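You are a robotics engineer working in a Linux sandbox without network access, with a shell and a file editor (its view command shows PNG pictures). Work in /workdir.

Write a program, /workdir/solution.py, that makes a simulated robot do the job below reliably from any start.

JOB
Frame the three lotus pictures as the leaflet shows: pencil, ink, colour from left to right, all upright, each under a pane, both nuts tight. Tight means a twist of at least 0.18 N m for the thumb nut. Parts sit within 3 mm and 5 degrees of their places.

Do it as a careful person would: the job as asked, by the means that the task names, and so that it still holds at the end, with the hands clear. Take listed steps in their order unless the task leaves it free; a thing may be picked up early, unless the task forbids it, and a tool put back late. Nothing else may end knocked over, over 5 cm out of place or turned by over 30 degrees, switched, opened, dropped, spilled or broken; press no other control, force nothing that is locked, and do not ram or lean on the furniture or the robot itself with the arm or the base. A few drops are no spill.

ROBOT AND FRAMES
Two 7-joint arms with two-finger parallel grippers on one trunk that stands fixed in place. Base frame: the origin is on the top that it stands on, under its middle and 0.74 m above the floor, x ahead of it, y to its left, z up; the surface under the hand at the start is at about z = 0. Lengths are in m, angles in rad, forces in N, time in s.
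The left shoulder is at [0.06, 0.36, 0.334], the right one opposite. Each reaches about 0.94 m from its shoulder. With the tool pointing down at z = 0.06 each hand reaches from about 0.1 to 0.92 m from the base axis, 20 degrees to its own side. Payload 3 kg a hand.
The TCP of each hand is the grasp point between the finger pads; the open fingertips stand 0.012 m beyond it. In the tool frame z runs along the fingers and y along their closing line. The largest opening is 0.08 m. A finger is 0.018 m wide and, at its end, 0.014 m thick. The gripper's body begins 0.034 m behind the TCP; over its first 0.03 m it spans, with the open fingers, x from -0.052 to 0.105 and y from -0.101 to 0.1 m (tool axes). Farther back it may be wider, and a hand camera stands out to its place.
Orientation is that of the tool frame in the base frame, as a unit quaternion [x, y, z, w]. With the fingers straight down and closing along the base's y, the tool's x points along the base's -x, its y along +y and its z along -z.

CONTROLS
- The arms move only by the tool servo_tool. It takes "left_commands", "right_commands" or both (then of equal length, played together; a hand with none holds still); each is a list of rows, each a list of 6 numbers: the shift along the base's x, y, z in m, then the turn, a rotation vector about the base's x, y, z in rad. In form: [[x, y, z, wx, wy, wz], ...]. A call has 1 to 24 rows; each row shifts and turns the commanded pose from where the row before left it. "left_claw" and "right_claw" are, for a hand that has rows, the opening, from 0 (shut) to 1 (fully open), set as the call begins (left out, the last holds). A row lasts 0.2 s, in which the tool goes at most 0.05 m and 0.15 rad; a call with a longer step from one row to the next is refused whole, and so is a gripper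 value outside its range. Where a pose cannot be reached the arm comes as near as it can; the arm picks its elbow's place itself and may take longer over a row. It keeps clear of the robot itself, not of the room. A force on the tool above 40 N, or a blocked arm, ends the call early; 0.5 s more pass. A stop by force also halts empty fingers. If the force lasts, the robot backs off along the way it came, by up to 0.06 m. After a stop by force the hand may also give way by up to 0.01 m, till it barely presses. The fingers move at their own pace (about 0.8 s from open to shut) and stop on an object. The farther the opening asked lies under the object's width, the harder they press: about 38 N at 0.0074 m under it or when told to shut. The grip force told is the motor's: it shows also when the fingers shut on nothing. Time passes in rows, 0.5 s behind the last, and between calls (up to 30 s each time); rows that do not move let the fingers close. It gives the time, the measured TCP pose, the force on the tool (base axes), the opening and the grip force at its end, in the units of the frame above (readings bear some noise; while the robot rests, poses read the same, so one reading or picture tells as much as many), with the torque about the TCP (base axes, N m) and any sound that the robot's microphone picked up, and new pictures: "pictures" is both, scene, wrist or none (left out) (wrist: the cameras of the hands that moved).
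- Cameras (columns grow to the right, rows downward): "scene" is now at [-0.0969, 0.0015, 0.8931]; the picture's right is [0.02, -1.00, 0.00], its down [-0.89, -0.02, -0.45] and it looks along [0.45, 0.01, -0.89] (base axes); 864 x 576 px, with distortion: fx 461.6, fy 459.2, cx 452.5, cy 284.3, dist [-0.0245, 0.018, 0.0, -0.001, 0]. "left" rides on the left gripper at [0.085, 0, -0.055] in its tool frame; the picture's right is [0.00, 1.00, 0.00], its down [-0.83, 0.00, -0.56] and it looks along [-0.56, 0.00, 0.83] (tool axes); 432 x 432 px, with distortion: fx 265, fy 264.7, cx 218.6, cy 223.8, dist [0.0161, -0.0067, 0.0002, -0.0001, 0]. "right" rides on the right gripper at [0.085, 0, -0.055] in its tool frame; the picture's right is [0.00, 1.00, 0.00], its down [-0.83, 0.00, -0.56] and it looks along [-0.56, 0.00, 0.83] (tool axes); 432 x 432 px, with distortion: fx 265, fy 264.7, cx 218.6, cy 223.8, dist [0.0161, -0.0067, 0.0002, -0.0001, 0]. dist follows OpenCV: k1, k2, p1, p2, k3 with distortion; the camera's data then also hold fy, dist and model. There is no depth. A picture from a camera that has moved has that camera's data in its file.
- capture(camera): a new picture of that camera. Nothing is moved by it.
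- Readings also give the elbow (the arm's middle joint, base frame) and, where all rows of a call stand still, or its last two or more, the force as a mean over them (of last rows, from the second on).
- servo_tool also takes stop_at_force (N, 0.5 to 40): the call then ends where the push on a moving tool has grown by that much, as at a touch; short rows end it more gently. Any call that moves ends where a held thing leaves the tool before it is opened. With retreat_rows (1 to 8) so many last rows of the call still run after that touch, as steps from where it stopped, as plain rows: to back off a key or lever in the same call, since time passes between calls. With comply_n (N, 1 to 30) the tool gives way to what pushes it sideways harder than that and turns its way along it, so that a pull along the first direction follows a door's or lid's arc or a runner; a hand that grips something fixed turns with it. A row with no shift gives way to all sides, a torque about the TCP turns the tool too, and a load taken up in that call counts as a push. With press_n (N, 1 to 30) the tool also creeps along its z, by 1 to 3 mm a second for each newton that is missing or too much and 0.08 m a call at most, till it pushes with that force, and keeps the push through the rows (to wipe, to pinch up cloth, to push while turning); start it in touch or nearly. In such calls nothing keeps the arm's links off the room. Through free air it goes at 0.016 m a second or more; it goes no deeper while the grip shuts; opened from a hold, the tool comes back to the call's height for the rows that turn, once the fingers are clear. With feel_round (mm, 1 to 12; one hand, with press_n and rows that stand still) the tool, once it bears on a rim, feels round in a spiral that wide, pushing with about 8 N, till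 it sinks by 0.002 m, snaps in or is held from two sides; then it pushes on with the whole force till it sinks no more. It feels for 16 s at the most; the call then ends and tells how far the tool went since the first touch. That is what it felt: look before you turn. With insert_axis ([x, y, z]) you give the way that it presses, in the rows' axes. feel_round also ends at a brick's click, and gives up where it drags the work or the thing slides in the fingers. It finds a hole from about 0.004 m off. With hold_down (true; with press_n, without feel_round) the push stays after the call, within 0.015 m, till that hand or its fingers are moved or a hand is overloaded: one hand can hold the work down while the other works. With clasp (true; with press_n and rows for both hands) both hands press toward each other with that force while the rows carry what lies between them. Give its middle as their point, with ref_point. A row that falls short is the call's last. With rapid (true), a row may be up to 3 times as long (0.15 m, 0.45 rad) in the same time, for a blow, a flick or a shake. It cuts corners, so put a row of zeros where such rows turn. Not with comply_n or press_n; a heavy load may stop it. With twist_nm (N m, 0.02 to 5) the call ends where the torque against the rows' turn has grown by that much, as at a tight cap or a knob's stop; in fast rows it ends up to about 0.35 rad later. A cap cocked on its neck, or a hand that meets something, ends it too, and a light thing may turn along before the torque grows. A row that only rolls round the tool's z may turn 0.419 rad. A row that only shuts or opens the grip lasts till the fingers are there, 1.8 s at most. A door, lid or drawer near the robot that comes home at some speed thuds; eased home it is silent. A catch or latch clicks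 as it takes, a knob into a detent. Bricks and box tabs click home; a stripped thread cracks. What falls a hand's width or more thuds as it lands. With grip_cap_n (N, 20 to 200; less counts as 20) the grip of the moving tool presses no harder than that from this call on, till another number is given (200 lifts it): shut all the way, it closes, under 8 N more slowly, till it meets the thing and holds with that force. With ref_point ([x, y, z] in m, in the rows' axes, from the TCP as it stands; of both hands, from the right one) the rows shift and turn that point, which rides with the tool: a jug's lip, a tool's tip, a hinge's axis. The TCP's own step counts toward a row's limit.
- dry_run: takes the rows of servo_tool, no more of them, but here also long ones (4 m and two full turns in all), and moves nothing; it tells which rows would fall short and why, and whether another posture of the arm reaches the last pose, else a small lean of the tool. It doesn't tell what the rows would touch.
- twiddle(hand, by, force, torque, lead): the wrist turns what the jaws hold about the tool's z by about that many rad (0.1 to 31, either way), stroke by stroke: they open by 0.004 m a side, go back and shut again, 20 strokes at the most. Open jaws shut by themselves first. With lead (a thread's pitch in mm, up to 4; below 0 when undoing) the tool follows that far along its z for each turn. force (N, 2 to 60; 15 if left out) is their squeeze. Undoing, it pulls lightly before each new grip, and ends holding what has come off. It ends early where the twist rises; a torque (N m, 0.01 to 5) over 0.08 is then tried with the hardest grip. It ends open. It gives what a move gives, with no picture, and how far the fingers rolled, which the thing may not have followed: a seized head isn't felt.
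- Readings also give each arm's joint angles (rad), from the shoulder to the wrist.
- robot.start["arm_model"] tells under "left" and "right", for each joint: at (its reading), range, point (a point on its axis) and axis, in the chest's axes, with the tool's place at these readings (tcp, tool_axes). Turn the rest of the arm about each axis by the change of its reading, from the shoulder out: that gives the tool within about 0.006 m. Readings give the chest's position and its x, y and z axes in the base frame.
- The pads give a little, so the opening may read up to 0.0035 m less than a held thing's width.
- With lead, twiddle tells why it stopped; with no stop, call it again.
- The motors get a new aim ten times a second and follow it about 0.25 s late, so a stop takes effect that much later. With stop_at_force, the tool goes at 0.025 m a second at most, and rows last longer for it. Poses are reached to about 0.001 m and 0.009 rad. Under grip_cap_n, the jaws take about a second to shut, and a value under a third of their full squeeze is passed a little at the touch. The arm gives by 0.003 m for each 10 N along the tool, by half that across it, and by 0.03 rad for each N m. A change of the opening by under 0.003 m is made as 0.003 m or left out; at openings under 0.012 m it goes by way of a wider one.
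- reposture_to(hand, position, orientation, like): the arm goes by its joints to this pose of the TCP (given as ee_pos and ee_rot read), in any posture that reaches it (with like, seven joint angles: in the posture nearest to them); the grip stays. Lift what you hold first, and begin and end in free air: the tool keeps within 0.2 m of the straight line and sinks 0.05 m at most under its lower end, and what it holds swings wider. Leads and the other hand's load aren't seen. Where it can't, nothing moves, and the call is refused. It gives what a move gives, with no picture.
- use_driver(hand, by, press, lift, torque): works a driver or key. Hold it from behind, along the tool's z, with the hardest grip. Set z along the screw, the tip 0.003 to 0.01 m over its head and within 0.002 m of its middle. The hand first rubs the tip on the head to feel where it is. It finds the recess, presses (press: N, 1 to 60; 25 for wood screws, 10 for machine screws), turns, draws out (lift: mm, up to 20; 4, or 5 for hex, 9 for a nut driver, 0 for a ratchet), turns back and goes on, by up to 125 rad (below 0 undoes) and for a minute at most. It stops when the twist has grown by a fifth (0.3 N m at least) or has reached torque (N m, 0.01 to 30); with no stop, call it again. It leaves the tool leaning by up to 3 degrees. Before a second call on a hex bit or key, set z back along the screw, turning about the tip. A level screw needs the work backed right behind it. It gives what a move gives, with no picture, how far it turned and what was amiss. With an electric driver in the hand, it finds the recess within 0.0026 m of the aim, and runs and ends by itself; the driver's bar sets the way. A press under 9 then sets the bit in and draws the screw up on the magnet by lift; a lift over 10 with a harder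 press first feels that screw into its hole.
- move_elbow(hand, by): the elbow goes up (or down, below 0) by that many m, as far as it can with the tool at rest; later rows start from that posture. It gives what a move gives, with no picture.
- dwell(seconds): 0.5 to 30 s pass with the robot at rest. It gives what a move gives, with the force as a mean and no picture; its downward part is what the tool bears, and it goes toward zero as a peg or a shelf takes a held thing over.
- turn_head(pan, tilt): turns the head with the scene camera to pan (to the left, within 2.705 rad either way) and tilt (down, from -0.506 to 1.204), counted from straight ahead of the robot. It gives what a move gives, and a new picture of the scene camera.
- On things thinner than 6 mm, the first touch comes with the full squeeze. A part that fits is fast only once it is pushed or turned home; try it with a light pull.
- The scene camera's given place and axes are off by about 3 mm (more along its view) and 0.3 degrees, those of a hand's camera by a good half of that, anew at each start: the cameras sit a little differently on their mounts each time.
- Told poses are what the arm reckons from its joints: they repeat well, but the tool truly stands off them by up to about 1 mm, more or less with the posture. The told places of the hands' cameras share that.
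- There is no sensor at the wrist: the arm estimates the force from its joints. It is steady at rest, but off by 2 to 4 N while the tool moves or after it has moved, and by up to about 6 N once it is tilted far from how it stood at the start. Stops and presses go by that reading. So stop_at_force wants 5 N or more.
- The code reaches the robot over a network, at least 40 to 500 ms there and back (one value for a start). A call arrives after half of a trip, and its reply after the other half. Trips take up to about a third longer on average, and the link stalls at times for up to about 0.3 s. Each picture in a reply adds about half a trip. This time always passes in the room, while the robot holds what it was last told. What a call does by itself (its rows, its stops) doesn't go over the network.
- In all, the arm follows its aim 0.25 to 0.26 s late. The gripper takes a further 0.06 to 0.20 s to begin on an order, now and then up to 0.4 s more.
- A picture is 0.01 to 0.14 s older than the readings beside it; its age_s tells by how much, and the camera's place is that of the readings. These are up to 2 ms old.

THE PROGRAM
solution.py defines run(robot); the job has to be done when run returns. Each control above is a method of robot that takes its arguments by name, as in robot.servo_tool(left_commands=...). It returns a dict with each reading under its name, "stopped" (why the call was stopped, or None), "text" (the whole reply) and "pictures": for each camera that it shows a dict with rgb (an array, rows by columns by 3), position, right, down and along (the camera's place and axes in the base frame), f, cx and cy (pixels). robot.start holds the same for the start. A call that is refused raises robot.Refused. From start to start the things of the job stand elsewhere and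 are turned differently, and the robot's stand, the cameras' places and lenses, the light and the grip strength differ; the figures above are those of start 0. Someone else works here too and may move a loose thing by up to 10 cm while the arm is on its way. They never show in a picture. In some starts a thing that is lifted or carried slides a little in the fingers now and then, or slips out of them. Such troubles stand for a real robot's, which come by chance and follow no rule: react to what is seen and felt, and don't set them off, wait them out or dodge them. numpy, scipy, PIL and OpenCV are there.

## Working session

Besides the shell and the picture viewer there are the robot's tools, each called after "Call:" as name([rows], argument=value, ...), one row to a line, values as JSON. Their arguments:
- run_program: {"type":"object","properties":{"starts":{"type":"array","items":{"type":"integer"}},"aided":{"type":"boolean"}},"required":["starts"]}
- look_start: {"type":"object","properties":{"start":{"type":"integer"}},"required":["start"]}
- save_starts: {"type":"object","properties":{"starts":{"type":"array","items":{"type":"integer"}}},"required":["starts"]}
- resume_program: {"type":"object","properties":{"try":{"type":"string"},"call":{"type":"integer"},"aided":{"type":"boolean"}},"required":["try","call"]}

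Start 0 reads:
time_s: 0.0
left_ee_pos: [0.6377, 0.211, 0.2536]
left_ee_rot: [0.0, 1.0, 0.0, 0.0]
left_ft_force: [0.0, 0.0, 0.0]
left_ft_torque: [0.0, 0.0, 0.0]
left_width: 0.0799
left_grip_force: 0.1
left_joint angles: [0.192, 0.227, 0.063, 1.983, -0.017, 0.932, 0.265]
left_elbow: [0.207, 0.3261, 0.623]
right_ee_pos: [0.4972, -0.3301, 0.2683]
right_ee_rot: [0.0, 1.0, 0.0, 0.0]
right_ft_force: [0.0, 0.0, 0.0]
right_ft_torque: [0.0, 0.0, 0.0]
right_width: 0.0799
right_grip_force: 0.1
right_joint angles: [0.003, -0.244, 0.065, 2.517, 0.021, 0.869, 0.052]
right_elbow: [0.0638, -0.355, 0.6611]
chest position: [0.0001, 0.0, 0.334]
chest axes: [[1.0, 0.0004, 0.0], [-0.0004, 1.0, 0.0], [0.0, 0.0, 1.0]]
head pan, tilt: [0.024, 1.1]
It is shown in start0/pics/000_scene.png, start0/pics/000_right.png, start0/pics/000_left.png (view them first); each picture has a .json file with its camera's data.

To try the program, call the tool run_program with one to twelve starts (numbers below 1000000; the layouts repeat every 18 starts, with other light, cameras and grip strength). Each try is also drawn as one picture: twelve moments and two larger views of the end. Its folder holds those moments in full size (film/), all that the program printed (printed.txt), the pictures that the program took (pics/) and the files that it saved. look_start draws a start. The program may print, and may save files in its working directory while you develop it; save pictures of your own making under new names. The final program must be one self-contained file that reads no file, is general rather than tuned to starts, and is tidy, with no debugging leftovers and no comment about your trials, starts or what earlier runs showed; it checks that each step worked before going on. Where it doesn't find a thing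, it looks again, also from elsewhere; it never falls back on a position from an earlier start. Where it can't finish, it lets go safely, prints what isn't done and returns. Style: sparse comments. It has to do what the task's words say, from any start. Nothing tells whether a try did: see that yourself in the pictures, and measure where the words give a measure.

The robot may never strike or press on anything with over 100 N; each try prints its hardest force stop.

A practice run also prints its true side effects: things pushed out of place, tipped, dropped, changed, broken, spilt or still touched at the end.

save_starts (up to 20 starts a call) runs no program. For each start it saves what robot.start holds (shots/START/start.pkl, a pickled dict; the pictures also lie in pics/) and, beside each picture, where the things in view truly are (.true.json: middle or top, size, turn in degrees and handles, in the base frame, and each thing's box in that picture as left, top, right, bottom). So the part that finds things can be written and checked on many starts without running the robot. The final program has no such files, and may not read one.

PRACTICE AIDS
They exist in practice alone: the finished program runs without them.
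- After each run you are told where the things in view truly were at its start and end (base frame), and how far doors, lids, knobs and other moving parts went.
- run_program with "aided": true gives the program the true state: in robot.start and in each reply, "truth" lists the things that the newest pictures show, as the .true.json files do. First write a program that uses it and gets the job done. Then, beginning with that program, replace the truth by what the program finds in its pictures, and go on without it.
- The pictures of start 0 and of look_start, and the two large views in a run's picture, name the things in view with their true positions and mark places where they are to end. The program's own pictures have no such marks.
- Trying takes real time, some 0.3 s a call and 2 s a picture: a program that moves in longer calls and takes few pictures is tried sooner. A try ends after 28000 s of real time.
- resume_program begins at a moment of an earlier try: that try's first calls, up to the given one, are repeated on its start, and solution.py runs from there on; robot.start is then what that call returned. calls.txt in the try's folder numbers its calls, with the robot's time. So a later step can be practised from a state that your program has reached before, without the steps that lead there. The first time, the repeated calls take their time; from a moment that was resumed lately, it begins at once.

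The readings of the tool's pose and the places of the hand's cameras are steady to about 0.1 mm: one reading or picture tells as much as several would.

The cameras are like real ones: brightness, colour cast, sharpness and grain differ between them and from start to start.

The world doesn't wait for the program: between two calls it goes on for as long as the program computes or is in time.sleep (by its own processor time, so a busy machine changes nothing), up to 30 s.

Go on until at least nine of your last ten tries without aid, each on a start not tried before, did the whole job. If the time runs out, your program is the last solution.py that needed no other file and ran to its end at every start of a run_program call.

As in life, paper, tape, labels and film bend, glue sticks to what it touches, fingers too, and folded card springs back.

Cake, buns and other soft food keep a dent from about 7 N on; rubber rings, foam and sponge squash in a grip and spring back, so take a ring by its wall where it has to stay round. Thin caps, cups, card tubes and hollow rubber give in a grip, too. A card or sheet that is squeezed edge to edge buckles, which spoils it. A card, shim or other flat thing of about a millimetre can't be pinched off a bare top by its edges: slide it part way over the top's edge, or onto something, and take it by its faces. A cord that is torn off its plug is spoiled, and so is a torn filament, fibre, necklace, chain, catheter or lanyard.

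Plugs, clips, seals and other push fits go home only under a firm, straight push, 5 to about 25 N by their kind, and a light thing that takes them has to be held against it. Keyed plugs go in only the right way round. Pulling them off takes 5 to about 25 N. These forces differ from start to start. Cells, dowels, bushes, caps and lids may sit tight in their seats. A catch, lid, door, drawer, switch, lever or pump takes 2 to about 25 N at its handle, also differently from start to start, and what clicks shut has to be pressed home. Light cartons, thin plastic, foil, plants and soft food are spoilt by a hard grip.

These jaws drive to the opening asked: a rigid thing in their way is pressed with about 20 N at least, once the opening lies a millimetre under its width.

```bash
cd /workdir; ls -laR . | head -50; cat start0/pics/*.json; nproc; python3 -c "import cv2, scipy, numpy; print(cv2.__version__, scipy.__version__, numpy.__version__)"
```

```text
.:
total 16
drwxr-xr-x  4 agent agent 4096 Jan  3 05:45 .
drwxr-xr-x 22 root  root  4096 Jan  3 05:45 ..
drwxr-xr-x  2 agent agent 4096 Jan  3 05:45 pics
drwxr-xr-x  3 agent agent 4096 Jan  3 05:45 start0

./pics:
total 8
drwxr-xr-x 2 agent agent 4096 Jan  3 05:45 .
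drwxr-xr-x 4 agent agent 4096 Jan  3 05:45 ..

./start0:
total 12
drwxr-xr-x 3 agent agent 4096 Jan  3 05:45 .
drwxr-xr-x 4 agent agent 4096 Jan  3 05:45 ..
drwxr-xr-x 2 agent agent 4096 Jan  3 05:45 pics

./start0/pics:
total 1124
drwxr-xr-x 2 agent agent   4096 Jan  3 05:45 .
drwxr-xr-x 3 agent agent   4096 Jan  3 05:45 ..
-rw-r--r-- 1 agent agent    273 Jan  1  1970 000_left.json
-rw-r--r-- 1 agent agent 211449 Jan  1  1970 000_left.png
-rw-r--r-- 1 agent agent    275 Jan  1  1970 000_right.json
-rw-r--r-- 1 agent agent 275335 Jan  1  1970 000_right.png
-rw-r--r-- 1 agent agent    272 Jan  1  1970 000_scene.json
-rw-r--r-- 1 agent agent 635711 Jan  1  1970 000_scene.png
{"position": [0.5529, 0.2113, 0.3087], "right": [-0.0018, 1.0, 0.001], "down": [0.8259, 0.0008, 0.5638], "along": [0.5638, 0.0018, -0.8259], "f": 265.0, "cx": 218.6, "cy": 223.8, "fy": 264.7, "dist": [0.0161, -0.0067, 0.0002, -0.0001, 0], "model": "radial", "age_s": 0.032}{"position": [0.4118, -0.3302, 0.3239], "right": [-0.0018, 1.0, 0.0012], "down": [0.8264, 0.0008, 0.5631], "along": [0.5631, 0.0019, -0.8265], "f": 265.0, "cx": 218.6, "cy": 223.8, "fy": 264.7, "dist": [0.0161, -0.0067, 0.0002, -0.0001, 0], "model": "radial", "age_s": 0.022}{"position": [-0.0969, 0.0015, 0.8931], "right": [0.0245, -0.9997, 0.0], "down": [-0.8907, -0.0219, -0.4541], "along": [0.4539, 0.0111, -0.891], "f": 461.6, "cx": 452.5, "cy": 284.3, "fy": 459.2, "dist": [-0.0245, 0.018, 0.0, -0.001, 0], "model": "radial", "age_s": 0.023}2
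4.12.0 1.16.1 2.3.5
```

View /workdir/start0/pics/000_scene.png

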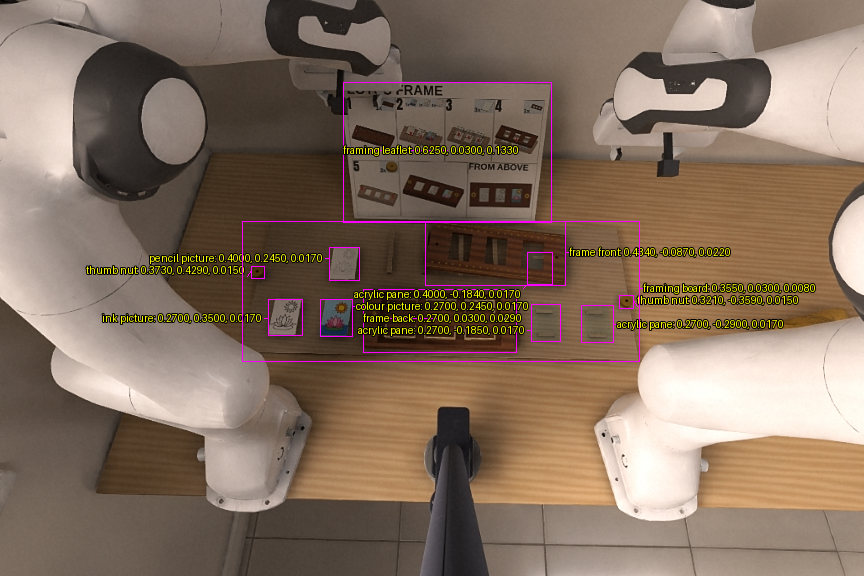

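View /workdir/start0/pics/000_right.png

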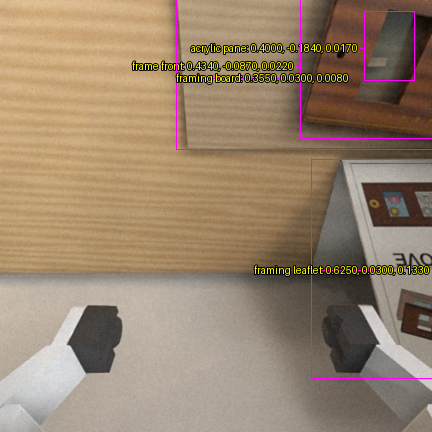

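View /workdir/start0/pics/000_left.png

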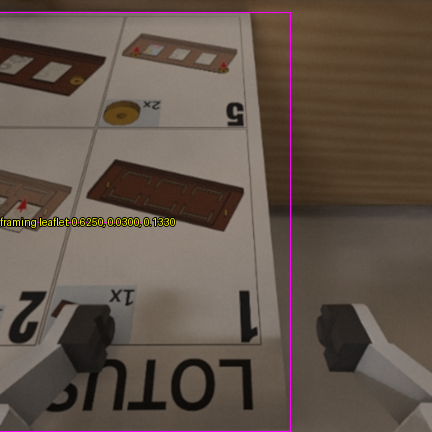

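Call:
save_starts(starts=[0,1,2,3,4,5,6,7,8,9,10,11,12,13,14,15,16,17])

```text
shots/0: start.pkl, pics/000_scene.true.json, pics/000_right.true.json, pics/000_left.true.json
shots/1: start.pkl, pics/000_scene.true.json, pics/000_right.true.json, pics/000_left.true.json
shots/2: start.pkl, pics/000_scene.true.json, pics/000_right.true.json, pics/000_left.true.json
shots/3: start.pkl, pics/000_scene.true.json, pics/000_right.true.json, pics/000_left.true.json
shots/4: start.pkl, pics/000_scene.true.json, pics/000_right.true.json, pics/000_left.true.json
shots/5: start.pkl, pics/000_scene.true.json, pics/000_right.true.json, pics/000_left.true.json
shots/6: start.pkl, pics/000_scene.true.json, pics/000_right.true.json, pics/000_left.true.json
shots/7: start.pkl, pics/000_scene.true.json, pics/000_right.true.json, pics/000_left.true.json
shots/8: start.pkl, pics/000_scene.true.json, pics/000_right.true.json, pics/000_left.true.json
shots/9: start.pkl, pics/000_scene.true.json, pics/000_right.true.json, pics/000_left.true.json
shots/10: start.pkl, pics/000_scene.true.json, pics/000_right.true.json, pics/000_left.true.json
shots/11: start.pkl, pics/000_scene.true.json, pics/000_right.true.json, pics/000_left.true.json
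shots/12: start.pkl, pics/000_scene.true.json, pics/000_right.true.json, pics/000_left.true.json
shots/13: start.pkl, pics/000_scene.true.json, pics/000_right.true.json, pics/000_left.true.json
shots/14: start.pkl, pics/000_scene.true.json, pics/000_right.true.json, pics/000_left.true.json
shots/15: start.pkl, pics/000_scene.true.json, pics/000_right.true.json, pics/000_left.true.json
shots/16: start.pkl, pics/000_scene.true.json, pics/000_right.true.json, pics/000_left.true.json
shots/17: start.pkl, pics/000_scene.true.json, pics/000_right.true.json, pics/000_left.true.json
```

```bash
cd /workdir; ls shots/0 shots/0/pics; cat shots/0/pics/000_scene.true.json; python3 -c "
import pickle
s=pickle.load(open('shots/0/start.pkl','rb'))
for k,v in s.items():
    if k=='pictures':
        for c,p in v.items(): print(c,{a:(b if a!='rgb' else b.shape) for a,b in p.items()})
    else: print(k,v)
"
```

```text
shots/0:
pics
start.pkl

shots/0/pics:
000_left.json
000_left.png
000_left.true.json
000_right.json
000_right.png
000_right.true.json
000_scene.json
000_scene.png
000_scene.true.json
{"time_s": 0.0, "things": [{"name": "frame back", "centre": [0.27, 0.03, 0.029], "size": [0.3, 0.125, 0.041], "yaw": -90.0, "tilt": 0, "foot_top_z": [0.008, 0.049], "box": [363, 289, 516, 352]}, {"name": "pencil picture", "centre": [0.4, 0.245, 0.017], "size": [0.055, 0.08, 0.004], "yaw": -90.0, "tilt": 0, "foot_top_z": [0.015, 0.019], "box": [329, 247, 359, 280]}, {"name": "acrylic pane", "centre": [0.4, -0.184, 0.017], "size": [0.055, 0.08, 0.003], "yaw": -91.0, "tilt": 0, "foot_top_z": [0.015, 0.018], "box": [527, 252, 552, 284]}, {"name": "ink picture", "centre": [0.27, 0.35, 0.017], "size": [0.055, 0.08, 0.004], "yaw": -90.0, "tilt": 0, "foot_top_z": [0.015, 0.019], "box": [268, 299, 302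, 335]}, {"name": "acrylic pane", "centre": [0.27, -0.29, 0.017], "size": [0.055, 0.08, 0.003], "yaw": -90.0, "tilt": 0, "foot_top_z": [0.015, 0.018], "box": [581, 305, 613, 342]}, {"name": "colour picture", "centre": [0.27, 0.245, 0.017], "size": [0.055, 0.08, 0.004], "yaw": -90.0, "tilt": 0, "foot_top_z": [0.015, 0.019], "box": [320, 299, 352, 336]}, {"name": "acrylic pane", "centre": [0.27, -0.185, 0.017], "size": [0.055, 0.08, 0.003], "yaw": -90.0, "tilt": 0, "foot_top_z": [0.015, 0.018], "box": [531, 304, 560, 341]}, {"name": "frame front", "centre": [0.434, -0.087, 0.022], "size": [0.3, 0.125, 0.01], "yaw": -97.0, "tilt": 1, "foot_top_z": [0.014, 0.029], "box": [425, 221, 565, 285]}, {"name": "thumb nut", "centre": [0.373, 0.429, 0.015], "size": [0.026, 0.026, 0.013], "yaw": 157.0, "tilt": 0, "foot_top_z": [0.008, 0.021], "box": [251, 266, 264, 278]}, {"name": "thumb nut", "centre": [0.321, -0.359, 0.015], "size": [0.026, 0.026, 0.013], "yaw": 127.0, "tilt": 0, "foot_top_z": [0.008, 0.021], "box": [619, 295, 633, 308]}, {"name": "framing leaflet", "centre": [0.625, 0.03, 0.133], "size": [0.42, 0.193, 0.265], "yaw": -90.0, "tilt": 0, "foot_top_z": [0.0, 0.265], "box": [343, 82, 551, 222]}, {"name": "framing board", "centre": [0.355, 0.03, 0.008], "size": [0.8, 0.32, 0.015], "yaw": -90.0, "tilt": 0, "foot_top_z": [0.0, 0.015], "box": [242, 221, 639, 361]}]}stopped None
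text time_s: 0.0
left_ee_pos: [0.6377, 0.211, 0.2536]
left_ee_rot: [0.0, 1.0, 0.0, 0.0]
left_ft_force: [0.0, 0.0, 0.0]
left_ft_torque: [0.0, 0.0, 0.0]
left_width: 0.0799
left_grip_force: 0.1
left_joint angles: [0.192, 0.227, 0.063, 1.983, -0.017, 0.932, 0.265]
left_elbow: [0.207, 0.3261, 0.623]
right_ee_pos: [0.4972, -0.3301, 0.2683]
right_ee_rot: [0.0, 1.0, 0.0, 0.0]
right_ft_force: [0.0, 0.0, 0.0]
right_ft_torque: [0.0, 0.0, 0.0]
right_width: 0.0799
right_grip_force: 0.1
right_joint angles: [0.003, -0.244, 0.065, 2.517, 0.021, 0.869, 0.052]
right_elbow: [0.0638, -0.355, 0.6611]
chest position: [0.0001, 0.0, 0.334]
chest axes: [[1.0, 0.0004, 0.0], [-0.0004, 1.0, 0.0], [0.0, 0.0, 1.0]]
head pan, tilt: [0.024, 1.1]
time_s 0.0
left_ee_pos [0.6377, 0.211, 0.2536]
left_ee_rot [0.0, 1.0, 0.0, 0.0]
left_ft_force [0.0, 0.0, 0.0]
left_ft_torque [0.0, 0.0, 0.0]
left_width 0.0799
left_grip_force 0.1
left_joint angles [0.192, 0.227, 0.063, 1.983, -0.017, 0.932, 0.265]
left_elbow [0.207, 0.3261, 0.623]
right_ee_pos [0.4972, -0.3301, 0.2683]
right_ee_rot [0.0, 1.0, 0.0, 0.0]
right_ft_force [0.0, 0.0, 0.0]
right_ft_torque [0.0, 0.0, 0.0]
right_width 0.0799
right_grip_force 0.1
right_joint angles [0.003, -0.244, 0.065, 2.517, 0.021, 0.869, 0.052]
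right_elbow [0.0638, -0.355, 0.6611]
chest position [0.0001, 0.0, 0.334]
chest axes [[1.0, 0.0004, 0.0], [-0.0004, 1.0, 0.0], [0.0, 0.0, 1.0]]
head pan, tilt [0.024, 1.1]
scene {'position': array([-0.0969,  0.0015,  0.8931]), 'right': array([ 0.0245, -0.9997,  0.    ]), 'down': array([-0.8907, -0.0219, -0.4541]), 'along': array([ 0.4539,  0.0111, -0.891 ]), 'f': 461.6, 'cx': 452.5, 'cy': 284.3, 'fy': 459.2, 'dist': array([-0.0245,  0.018 ,  0.    , -0.001 ,  0.    ]), 'model': 'radial', 'age_s': 0.023, 'rgb': (576, 864, 3)}
right {'position': array([ 0.4118, -0.3302,  0.3239]), 'right': array([-0.0018,  1.    ,  0.0012]), 'down': array([8.264e-01, 8.000e-04, 5.631e-01]), 'along': array([ 0.5631,  0.0019, -0.8265]), 'f': 265.0, 'cx': 218.6, 'cy': 223.8, 'fy': 264.7, 'dist': array([ 0.0161, -0.0067,  0.0002, -0.0001,  0.    ]), 'model': 'radial', 'age_s': 0.022, 'rgb': (432, 432, 3)}
left {'position': array([0.5529, 0.2113, 0.3087]), 'right': array([-0.0018,  1.    ,  0.001 ]), 'down': array([8.259e-01, 8.000e-04, 5.638e-01]), 'along': array([ 0.5638,  0.0018, -0.8259]), 'f': 265.0, 'cx': 218.6, 'cy': 223.8, 'fy': 264.7, 'dist': array([ 0.0161, -0.0067,  0.0002, -0.0001,  0.    ]), 'model': 'radial', 'age_s': 0.032, 'rgb': (432, 432, 3)}
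arm_model {'left': {'at': [0.19268, 0.22689, 0.06336, 1.98287, -0.0178, 0.93218, 0.26512], 'range': [[-2.86234, 2.86234], [-1.72788, 1.72788], [-2.86234, 2.86234], [0.10472, 3.03687], [-2.86234, 2.86234], [-0.57596, 3.12414], [-3.64774, 2.07694]], 'point': [[0.06, 0.36, 0.0], [0.06, 0.36, 0.0], [0.1298, 0.3464, 0.3079], [0.2075, 0.3259, 0.2894], [0.5529, 0.2337, 0.1268], [0.5529, 0.2337, 0.1268], [0.6379, 0.2106, 0.0198]], 'axis': [[0.0, 0.0, -1.0], [0.1915, 0.9815, 0.0], [-0.2208, 0.0431, -0.9744], [0.2517, 0.9677, -0.0142], [-0.775, 0.2103, 0.596], [0.262, 0.9651, 0.0001], [-0.0002, -0.0001, 1.0]], 'slides': [False, False, False, False, False, False, False], 'tcp': [0.6379, 0.2106, -0.0802], 'tool_axes': [[-1.0, -0.0001, -0.0002], [-0.0001, 1.0, 0.0001], [0.0002, 0.0001, -1.0]]}, 'right': {'at': [0.00279, -0.244, 0.06423, 2.51729, 0.02042, 0.86865, 0.05166], 'range': [[-2.86234, 2.86234], [-1.72788, 1.72788], [-2.86234, 2.86234], [0.10472, 3.03687], [-2.86234, 2.86234], [-0.57596, 3.12414], [-3.64774, 2.07694]], 'point': [[0.06, -0.36, 0.0], [0.06, -0.36, 0.0], [-0.0163, -0.3602, 0.3067], [0.0636, -0.3547, 0.3266], [0.4093, -0.335, 0.1413], [0.4093, -0.335, 0.1413], [0.4971, -0.3304, 0.0342]], 'axis': [[0.0, 0.0, 1.0], [-0.0029, 1.0, 0.0], [-0.2415, -0.0007, 0.9704], [-0.0652, 0.9978, -0.0155], [0.7619, 0.0397, -0.6464], [-0.052, 0.9987, 0.0001], [-0.0008, 0.0001, -1.0]], 'slides': [False, False, False, False, False, False, False], 'tcp': [0.497, -0.3304, -0.0658], 'tool_axes': [[-1.0, -0.0003, 0.0008], [-0.0003, 1.0, 0.0001], [-0.0008, 0.0001, -1.0]]}}
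```

View /workdir/shots/0/pics/000_scene.png

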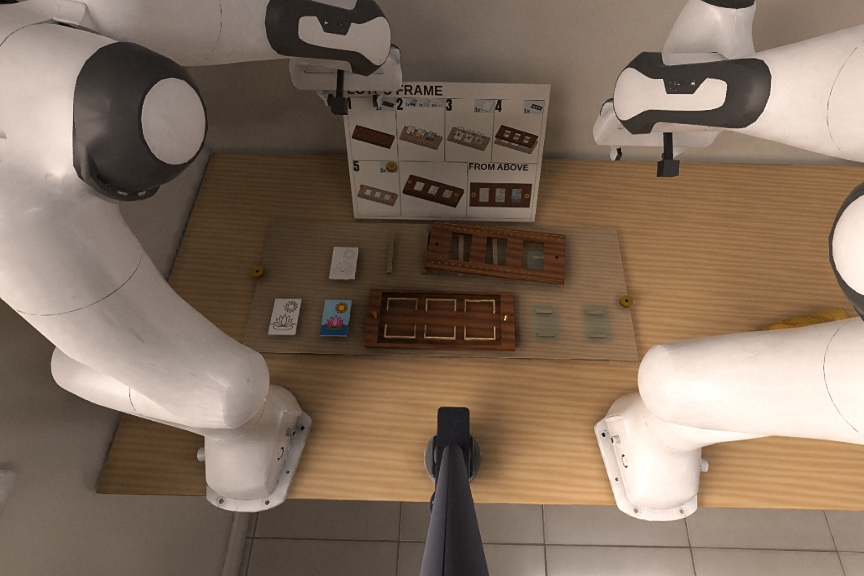

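```bash
cd /workdir; python3 -c "
import json,pickle
for i in range(18):
    t=json.load(open(f'shots/{i}/pics/000_scene.true.json'))
    s=pickle.load(open(f'shots/{i}/start.pkl','rb'))
    print('---',i, s['left_ee_pos'], s['right_ee_pos'], s['pictures']['scene']['position'], s['head pan, tilt'], s['chest position'])
    for x in t['things']:
        print('  ',x['name'].ljust(16),x['centre'],x['size'],x['yaw'],x['tilt'],x['foot_top_z'], {k:v for k,v in x.items() if k not in ('name','centre','size','yaw','tilt','foot_top_z','box')} or '')
" | head -130
python3 -c "
import cv2,numpy as np
for k in range(3):
    ims=[cv2.imread(f'/workdir/shots/{i}/pics/000_scene.png') for i in range(6*k,6*k+6)]
    cv2.imwrite(f'/workdir/pics/m{k}.png',np.vstack([np.hstack(ims[j:j+2]) for j in (0,2,4)]))
"
```

```text
--- 0 [0.6377, 0.211, 0.2536] [0.4972, -0.3301, 0.2683] [-0.0969  0.0015  0.8931] [0.024, 1.1] [0.0001, 0.0, 0.334]
   frame back       [0.27, 0.03, 0.029] [0.3, 0.125, 0.041] -90.0 0 [0.008, 0.049] 
   pencil picture   [0.4, 0.245, 0.017] [0.055, 0.08, 0.004] -90.0 0 [0.015, 0.019] 
   acrylic pane     [0.4, -0.184, 0.017] [0.055, 0.08, 0.003] -91.0 0 [0.015, 0.018] 
   ink picture      [0.27, 0.35, 0.017] [0.055, 0.08, 0.004] -90.0 0 [0.015, 0.019] 
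   acrylic pane     [0.27, -0.29, 0.017] [0.055, 0.08, 0.003] -90.0 0 [0.015, 0.018] 
   colour picture   [0.27, 0.245, 0.017] [0.055, 0.08, 0.004] -90.0 0 [0.015, 0.019] 
   acrylic pane     [0.27, -0.185, 0.017] [0.055, 0.08, 0.003] -90.0 0 [0.015, 0.018] 
   frame front      [0.434, -0.087, 0.022] [0.3, 0.125, 0.01] -97.0 1 [0.014, 0.029] 
   thumb nut        [0.373, 0.429, 0.015] [0.026, 0.026, 0.013] 157.0 0 [0.008, 0.021] 
   thumb nut        [0.321, -0.359, 0.015] [0.026, 0.026, 0.013] 127.0 0 [0.008, 0.021] 
   framing leaflet  [0.625, 0.03, 0.133] [0.42, 0.193, 0.265] -90.0 0 [0.0, 0.265] 
   framing board    [0.355, 0.03, 0.008] [0.8, 0.32, 0.015] -90.0 0 [0.0, 0.015] 
--- 1 [0.5775, 0.1627, 0.2635] [0.5018, -0.334, 0.3093] [-0.0969  0.0045  0.8934] [0.072, 1.096] [-0.0001, 0.0, 0.334]
   frame back       [0.27, 0.03, 0.029] [0.3, 0.125, 0.041] -90.0 0 [0.008, 0.049] 
   pencil picture   [0.4, 0.245, 0.017] [0.055, 0.08, 0.004] -90.0 0 [0.015, 0.019] 
   acrylic pane     [0.4, -0.185, 0.017] [0.055, 0.08, 0.003] -90.0 0 [0.015, 0.018] 
   ink picture      [0.27, 0.35, 0.017] [0.055, 0.08, 0.004] -90.0 0 [0.015, 0.019] 
   acrylic pane     [0.27, -0.29, 0.017] [0.055, 0.08, 0.003] -90.0 0 [0.015, 0.018] 
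   colour picture   [0.27, 0.245, 0.017] [0.055, 0.08, 0.004] -90.0 0 [0.015, 0.019] 
   acrylic pane     [0.27, -0.185, 0.017] [0.055, 0.08, 0.003] -90.0 0 [0.015, 0.018] 
   frame front      [0.432, 0.059, 0.02] [0.3, 0.125, 0.01] 85.0 0 [0.015, 0.025] 
   thumb nut        [0.352, 0.381, 0.015] [0.026, 0.026, 0.013] -78.0 0 [0.008, 0.021] 
   thumb nut        [0.437, -0.251, 0.015] [0.026, 0.026, 0.013] -25.0 0 [0.008, 0.021] 
   framing leaflet  [0.625, 0.03, 0.133] [0.42, 0.193, 0.265] -90.0 0 [0.0, 0.265] 
   framing board    [0.355, 0.03, 0.008] [0.8, 0.32, 0.015] -90.0 0 [0.0, 0.015] 
--- 2 [0.5221, 0.2018, 0.2506] [0.5367, -0.3103, 0.316] [-0.0978  0.0042  0.8925] [0.066, 1.112] [0.0001, 0.0001, 0.3339]
   frame back       [0.258, 0.035, 0.029] [0.3, 0.125, 0.041] -91.0 0 [0.008, 0.049] 
   pencil picture   [0.392, 0.247, 0.017] [0.055, 0.08, 0.004] -91.0 0 [0.015, 0.019] 
   acrylic pane     [0.384, -0.183, 0.017] [0.055, 0.08, 0.003] -91.0 0 [0.015, 0.018] 
   ink picture      [0.264, 0.355, 0.017] [0.055, 0.08, 0.004] -91.0 0 [0.015, 0.019] 
   acrylic pane     [0.252, -0.285, 0.017] [0.055, 0.08, 0.003] -91.0 0 [0.015, 0.018] 
   colour picture   [0.262, 0.25, 0.017] [0.055, 0.08, 0.004] -91.0 0 [0.015, 0.019] 
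   acrylic pane     [0.254, -0.18, 0.017] [0.055, 0.08, 0.003] -91.0 0 [0.015, 0.018] 
   frame front      [0.423, 0.031, 0.02] [0.3, 0.125, 0.01] -91.0 0 [0.015, 0.025] 
   thumb nut        [0.348, 0.38, 0.015] [0.026, 0.026, 0.013] 79.0 0 [0.008, 0.021] 
   thumb nut        [0.37, -0.327, 0.015] [0.026, 0.026, 0.013] 20.0 0 [0.008, 0.021] 
   framing leaflet  [0.623, -0.037, 0.133] [0.42, 0.193, 0.265] -90.0 0 [0.0, 0.265] 
   framing board    [0.343, 0.033, 0.008] [0.8, 0.32, 0.015] -91.0 0 [0.0, 0.015] 
--- 3 [0.6414, 0.1917, 0.3575] [0.5061, -0.2881, 0.3262] [-0.1002  0.0074  0.8907] [0.124, 1.14] [0.0, -0.0002, 0.3338]
   frame back       [0.228, 0.048, 0.029] [0.3, 0.125, 0.041] 100.0 0 [0.008, 0.049] 
   pencil picture   [0.385, 0.245, 0.017] [0.055, 0.08, 0.004] -93.0 0 [0.015, 0.019] 
   acrylic pane     [0.363, -0.184, 0.017] [0.055, 0.08, 0.003] -93.0 0 [0.015, 0.018] 
   ink picture      [0.261, 0.357, 0.017] [0.055, 0.08, 0.004] -93.0 0 [0.015, 0.019] 
   acrylic pane     [0.228, -0.282, 0.017] [0.055, 0.08, 0.003] -93.0 0 [0.015, 0.018] 
   colour picture   [0.255, 0.252, 0.017] [0.055, 0.08, 0.004] -93.0 0 [0.015, 0.019] 
   acrylic pane     [0.234, -0.177, 0.017] [0.055, 0.08, 0.003] -93.0 0 [0.015, 0.018] 
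   frame front      [0.409, 0.029, 0.02] [0.3, 0.125, 0.01] -93.0 0 [0.015, 0.025] 
   thumb nut        [0.411, 0.312, 0.015] [0.026, 0.026, 0.013] 83.0 0 [0.008, 0.021] 
   thumb nut        [0.389, -0.244, 0.015] [0.026, 0.026, 0.013] -9.0 0 [0.008, 0.021] 
   framing leaflet  [0.635, 0.019, 0.133] [0.42, 0.193, 0.265] -90.0 0 [0.0, 0.265] 
--- 4 [0.5961, 0.3196, 0.3552] [0.5673, -0.2857, 0.3459] [-0.1019 -0.0009  0.8889] [-0.016, 1.171] [-0.0, 0.0002, 0.334]
   frame back       [0.207, 0.066, 0.029] [0.3, 0.125, 0.041] 118.0 0 [0.008, 0.049] 
   pencil picture   [0.382, 0.287, 0.017] [0.055, 0.08, 0.004] -90.0 0 [0.015, 0.019] 
   acrylic pane     [0.38, -0.143, 0.017] [0.055, 0.08, 0.003] -90.0 0 [0.015, 0.018] 
   ink picture      [0.253, 0.393, 0.017] [0.055, 0.08, 0.004] -90.0 0 [0.015, 0.019] 
   acrylic pane     [0.249, -0.247, 0.017] [0.055, 0.08, 0.003] -90.0 0 [0.015, 0.018] 
   colour picture   [0.252, 0.288, 0.017] [0.055, 0.08, 0.004] -90.0 0 [0.015, 0.019] 
   acrylic pane     [0.25, -0.142, 0.017] [0.055, 0.08, 0.003] -90.0 0 [0.015, 0.018] 
   frame front      [0.416, 0.072, 0.02] [0.3, 0.125, 0.01] -90.0 0 [0.015, 0.025] 
   thumb nut        [0.36, 0.425, 0.015] [0.026, 0.026, 0.013] 107.0 0 [0.008, 0.021] 
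   thumb nut        [0.404, -0.202, 0.015] [0.026, 0.026, 0.013] 153.0 0 [0.008, 0.021] 
   framing leaflet  [0.623, 0.098, 0.133] [0.42, 0.193, 0.265] -90.0 0 [0.0, 0.265] 
--- 5 [0.5106, 0.2151, 0.3489] [0.568, -0.2457, 0.326] [-0.1042  0.0137  0.8883] [0.243, 1.18] [0.0001, -0.0001, 0.334]
   frame back       [0.187, 0.049, 0.029] [0.3, 0.125, 0.041] -72.0 0 [0.008, 0.049] 
   pencil picture   [0.392, 0.245, 0.017] [0.055, 0.08, 0.004] -92.0 0 [0.015, 0.019] 
   acrylic pane     [0.378, -0.185, 0.017] [0.055, 0.08, 0.003] -92.0 0 [0.015, 0.018] 
   ink picture      [0.265, 0.354, 0.017] [0.055, 0.08, 0.004] -92.0 0 [0.015, 0.019] 
   acrylic pane     [0.244, -0.286, 0.017] [0.055, 0.08, 0.003] -92.0 0 [0.015, 0.018] 
   colour picture   [0.262, 0.249, 0.017] [0.055, 0.08, 0.004] -92.0 0 [0.015, 0.019] 
   acrylic pane     [0.248, -0.181, 0.017] [0.055, 0.08, 0.003] -92.0 0 [0.015, 0.018] 
   frame front      [0.42, 0.029, 0.02] [0.3, 0.125, 0.01] -92.0 0 [0.015, 0.025] 
   thumb nut        [0.323, 0.426, 0.015] [0.026, 0.026, 0.013] 93.0 0 [0.008, 0.021] 
   thumb nut        [0.392, -0.252, 0.015] [0.026, 0.026, 0.013] -30.0 0 [0.008, 0.021] 
   framing leaflet  [0.625, 0.03, 0.133] [0.42, 0.193, 0.265] -90.0 0 [0.0, 0.265] 
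   framing board    [0.34, 0.031, 0.008] [0.8, 0.32, 0.015] -92.0 0 [0.0, 0.015] 
--- 6 [0.4856, -0.0117, 0.3461] [0.4872, -0.4623, 0.292] [-0.0998 -0.0137  0.8919] [-0.223, 1.121] [-0.0001, 0.0, 0.3338]
   frame back       [0.27, -0.07, 0.029] [0.3, 0.125, 0.041] -90.0 0 [0.008, 0.049] 
   pencil picture   [0.4, 0.145, 0.017] [0.055, 0.08, 0.004] -90.0 0 [0.015, 0.019] 
   acrylic pane     [0.4, -0.285, 0.017] [0.055, 0.08, 0.003] -90.0 0 [0.015, 0.018] 
   ink picture      [0.27, 0.25, 0.017] [0.055, 0.08, 0.004] -90.0 0 [0.015, 0.019] 
   acrylic pane     [0.27, -0.39, 0.017] [0.055, 0.08, 0.003] -90.0 0 [0.015, 0.018] 
   colour picture   [0.27, 0.145, 0.017] [0.055, 0.08, 0.004] -90.0 0 [0.015, 0.019] 
   acrylic pane     [0.27, -0.285, 0.017] [0.055, 0.08, 0.003] -90.0 0 [0.015, 0.018] 
   frame front      [0.435, -0.07, 0.02] [0.3, 0.125, 0.01] -90.0 0 [0.015, 0.025] 
   thumb nut        [0.313, 0.337, 0.011] [0.026, 0.026, 0.013] 26.0 46 [-0.007, 0.028] 
   thumb nut        [0.408, -0.36, 0.015] [0.026, 0.026, 0.013] 71.0 0 [0.008, 0.021] 
   framing leaflet  [0.625, -0.07, 0.133] [0.42, 0.193, 0.265] -90.0 0 [0.0, 0.265] 
   framing board    [0.355, -0.07, 0.008] [0.8, 0.32, 0.015] -90.0 0 [0.0, 0.015] 
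--- 7 [0.5523, 0.1948, 0.252] [0.6357, -0.2126, 0.2775] [-0.1025  0.0112  0.8892] [0.19, 1.164] [0.0001, -0.0, 0.334]
   frame back       [0.212, 0.092, 0.029] [0.3, 0.125, 0.041] 128.0 0 [0.008, 0.049] 
   pencil picture   [0.4, 0.295, 0.017] [0.055, 0.08, 0.004] -90.0 0 [0.015, 0.019] 
   acrylic pane     [0.4, -0.135, 0.017] [0.055, 0.08, 0.003] -90.0 0 [0.015, 0.018] 
   ink picture      [0.27, 0.4, 0.017] [0.055, 0.08, 0.004] -90.0 0 [0.015, 0.019] 
   acrylic pane     [0.27, -0.24, 0.017] [0.055, 0.08, 0.003] -90.0 0 [0.015, 0.018] 
   colour picture   [0.27, 0.295, 0.017] [0.055, 0.08, 0.004] -90.0 0 [0.015, 0.019] 
   acrylic pane     [0.27, -0.135, 0.017] [0.055, 0.08, 0.003] -90.0 0 [0.015, 0.018] 
   frame front      [0.435, 0.08, 0.02] [0.3, 0.125, 0.01] -90.0 0 [0.015, 0.025] 
   thumb nut        [0.373, 0.389, 0.015] [0.026, 0.026, 0.013] -2.0 0 [0.008, 0.021] 
   thumb nut        [0.376, -0.203, 0.015] [0.026, 0.026, 0.013] -38.0 0 [0.008, 0.021] 
   framing leaflet  [0.625, 0.08, 0.133] [0.42, 0.193, 0.265] -90.0 0 [0.0, 0.265] 
   framing board    [0.355, 0.08, 0.008] [0.8, 0.32, 0.015] -90.0 0 [0.0, 0.015] 
--- 8 [0.5466, 0.1208, 0.2753] [0.5557, -0.3501, 0.2532] [-0.1009  0.0027  0.8896] [0.045, 1.157] [0.0001, 0.0001, 0.3342]
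   frame back       [0.182, 0.037, 0.029] [0.3, 0.125, 0.041] -96.0 0 [0.008, 0.049] 
   pencil picture   [0.384, 0.252, 0.017] [0.055, 0.08, 0.004] -92.0 0 [0.015, 0.019] 
   acrylic pane     [0.371, -0.178, 0.017] [0.055, 0.08, 0.003] -92.0 0 [0.015, 0.018] 
   ink picture      [0.258, 0.361, 0.017] [0.055, 0.08, 0.004] -92.0 0 [0.015, 0.019] 
   acrylic pane     [0.238, -0.279, 0.017] [0.055, 0.08, 0.003] -92.0 0 [0.015, 0.018] 
   colour picture   [0.254, 0.256, 0.017] [0.055, 0.08, 0.004] -92.0 0 [0.015, 0.019] 
   acrylic pane     [0.241, -0.174, 0.017] [0.055, 0.08, 0.003] -92.0 0 [0.015, 0.018] 
   frame front      [0.413, 0.036, 0.02] [0.3, 0.125, 0.01] -92.0 0 [0.015, 0.025] 
   thumb nut        [0.425, 0.42, 0.015] [0.026, 0.026, 0.013] 117.0 0 [0.008, 0.021] 
   thumb nut        [0.404, -0.29, 0.015] [0.026, 0.026, 0.013] -105.0 0 [0.008, 0.021] 
   framing leaflet  [0.631, 0.011, 0.133] [0.42, 0.193, 0.265] -90.0 0 [0.0, 0.265] 
   framing board    [0.333, 0.038, 0.008] [0.8, 0.32, 0.015] -92.0 0 [0.0, 0.015] 
--- 9 [0.553, -0.0856, 0.3278] [0.3735, -0.5205, 0.3375] [-1.001e-01 -3.000e-04  8.903e-01] [-0.003, 1.147] [0.0, -0.0001, 0.3339]
   frame back       [0.181, -0.095, 0.029] [0.3, 0.125, 0.041] -82.0 0 [0.008, 0.049] 
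   pencil picture   [0.366, 0.136, 0.017] [0.055, 0.08, 0.004] -87.0 0 [0.015, 0.019] 
   acrylic pane     [0.389, -0.294, 0.017] [0.055, 0.08, 0.003] -87.0 0 [0.015, 0.018] 
   ink picture      [0.23, 0.234, 0.017] [0.055, 0.08, 0.004] -87.0 0 [0.015, 0.019] 
   acrylic pane     [0.264, -0.405, 0.017] [0.055, 0.08, 0.003] -87.0 0 [0.015, 0.018] 
   colour picture   [0.236, 0.129, 0.017] [0.055, 0.08, 0.004] -87.0 0 [0.015, 0.019] 
   acrylic pane     [0.259, -0.301, 0.017] [0.055, 0.08, 0.003] -87.0 0 [0.015, 0.018] 
   frame front      [0.412, -0.077, 0.02] [0.3, 0.125, 0.01] -87.0 0 [0.015, 0.025] 
   thumb nut        [0.309, 0.343, 0.007] [0.026, 0.026, 0.013] -60.0 0 [0.0, 0.013] 
   thumb nut        [0.343, -0.46, 0.015] [0.026, 0.026, 0.013] 65.0 0 [0.008, 0.021] 
   framing leaflet  [0.633, -0.048, 0.133] [0.42, 0.193, 0.265] -90.0 0 [0.0, 0.265] 
   framing board    [0.332, -0.081, 0.008] [0.8, 0.32, 0.015] -87.0 0 [0.0, 0.015] 
--- 10 [0.5393, 0.3078, 0.2992] [0.5472, -0.2245, 0.3483] [-0.1     0.0062  0.8906] [0.103, 1.141] [-0.0, 0.0001, 0.334]
   frame back       [0.207, 0.062, 0.029] [0.3, 0.125, 0.041] 83.0 0 [0.008, 0.049] Exception ignored on flushing sys.stdout:
BrokenPipeError: [Errno 32] Broken pipe
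```

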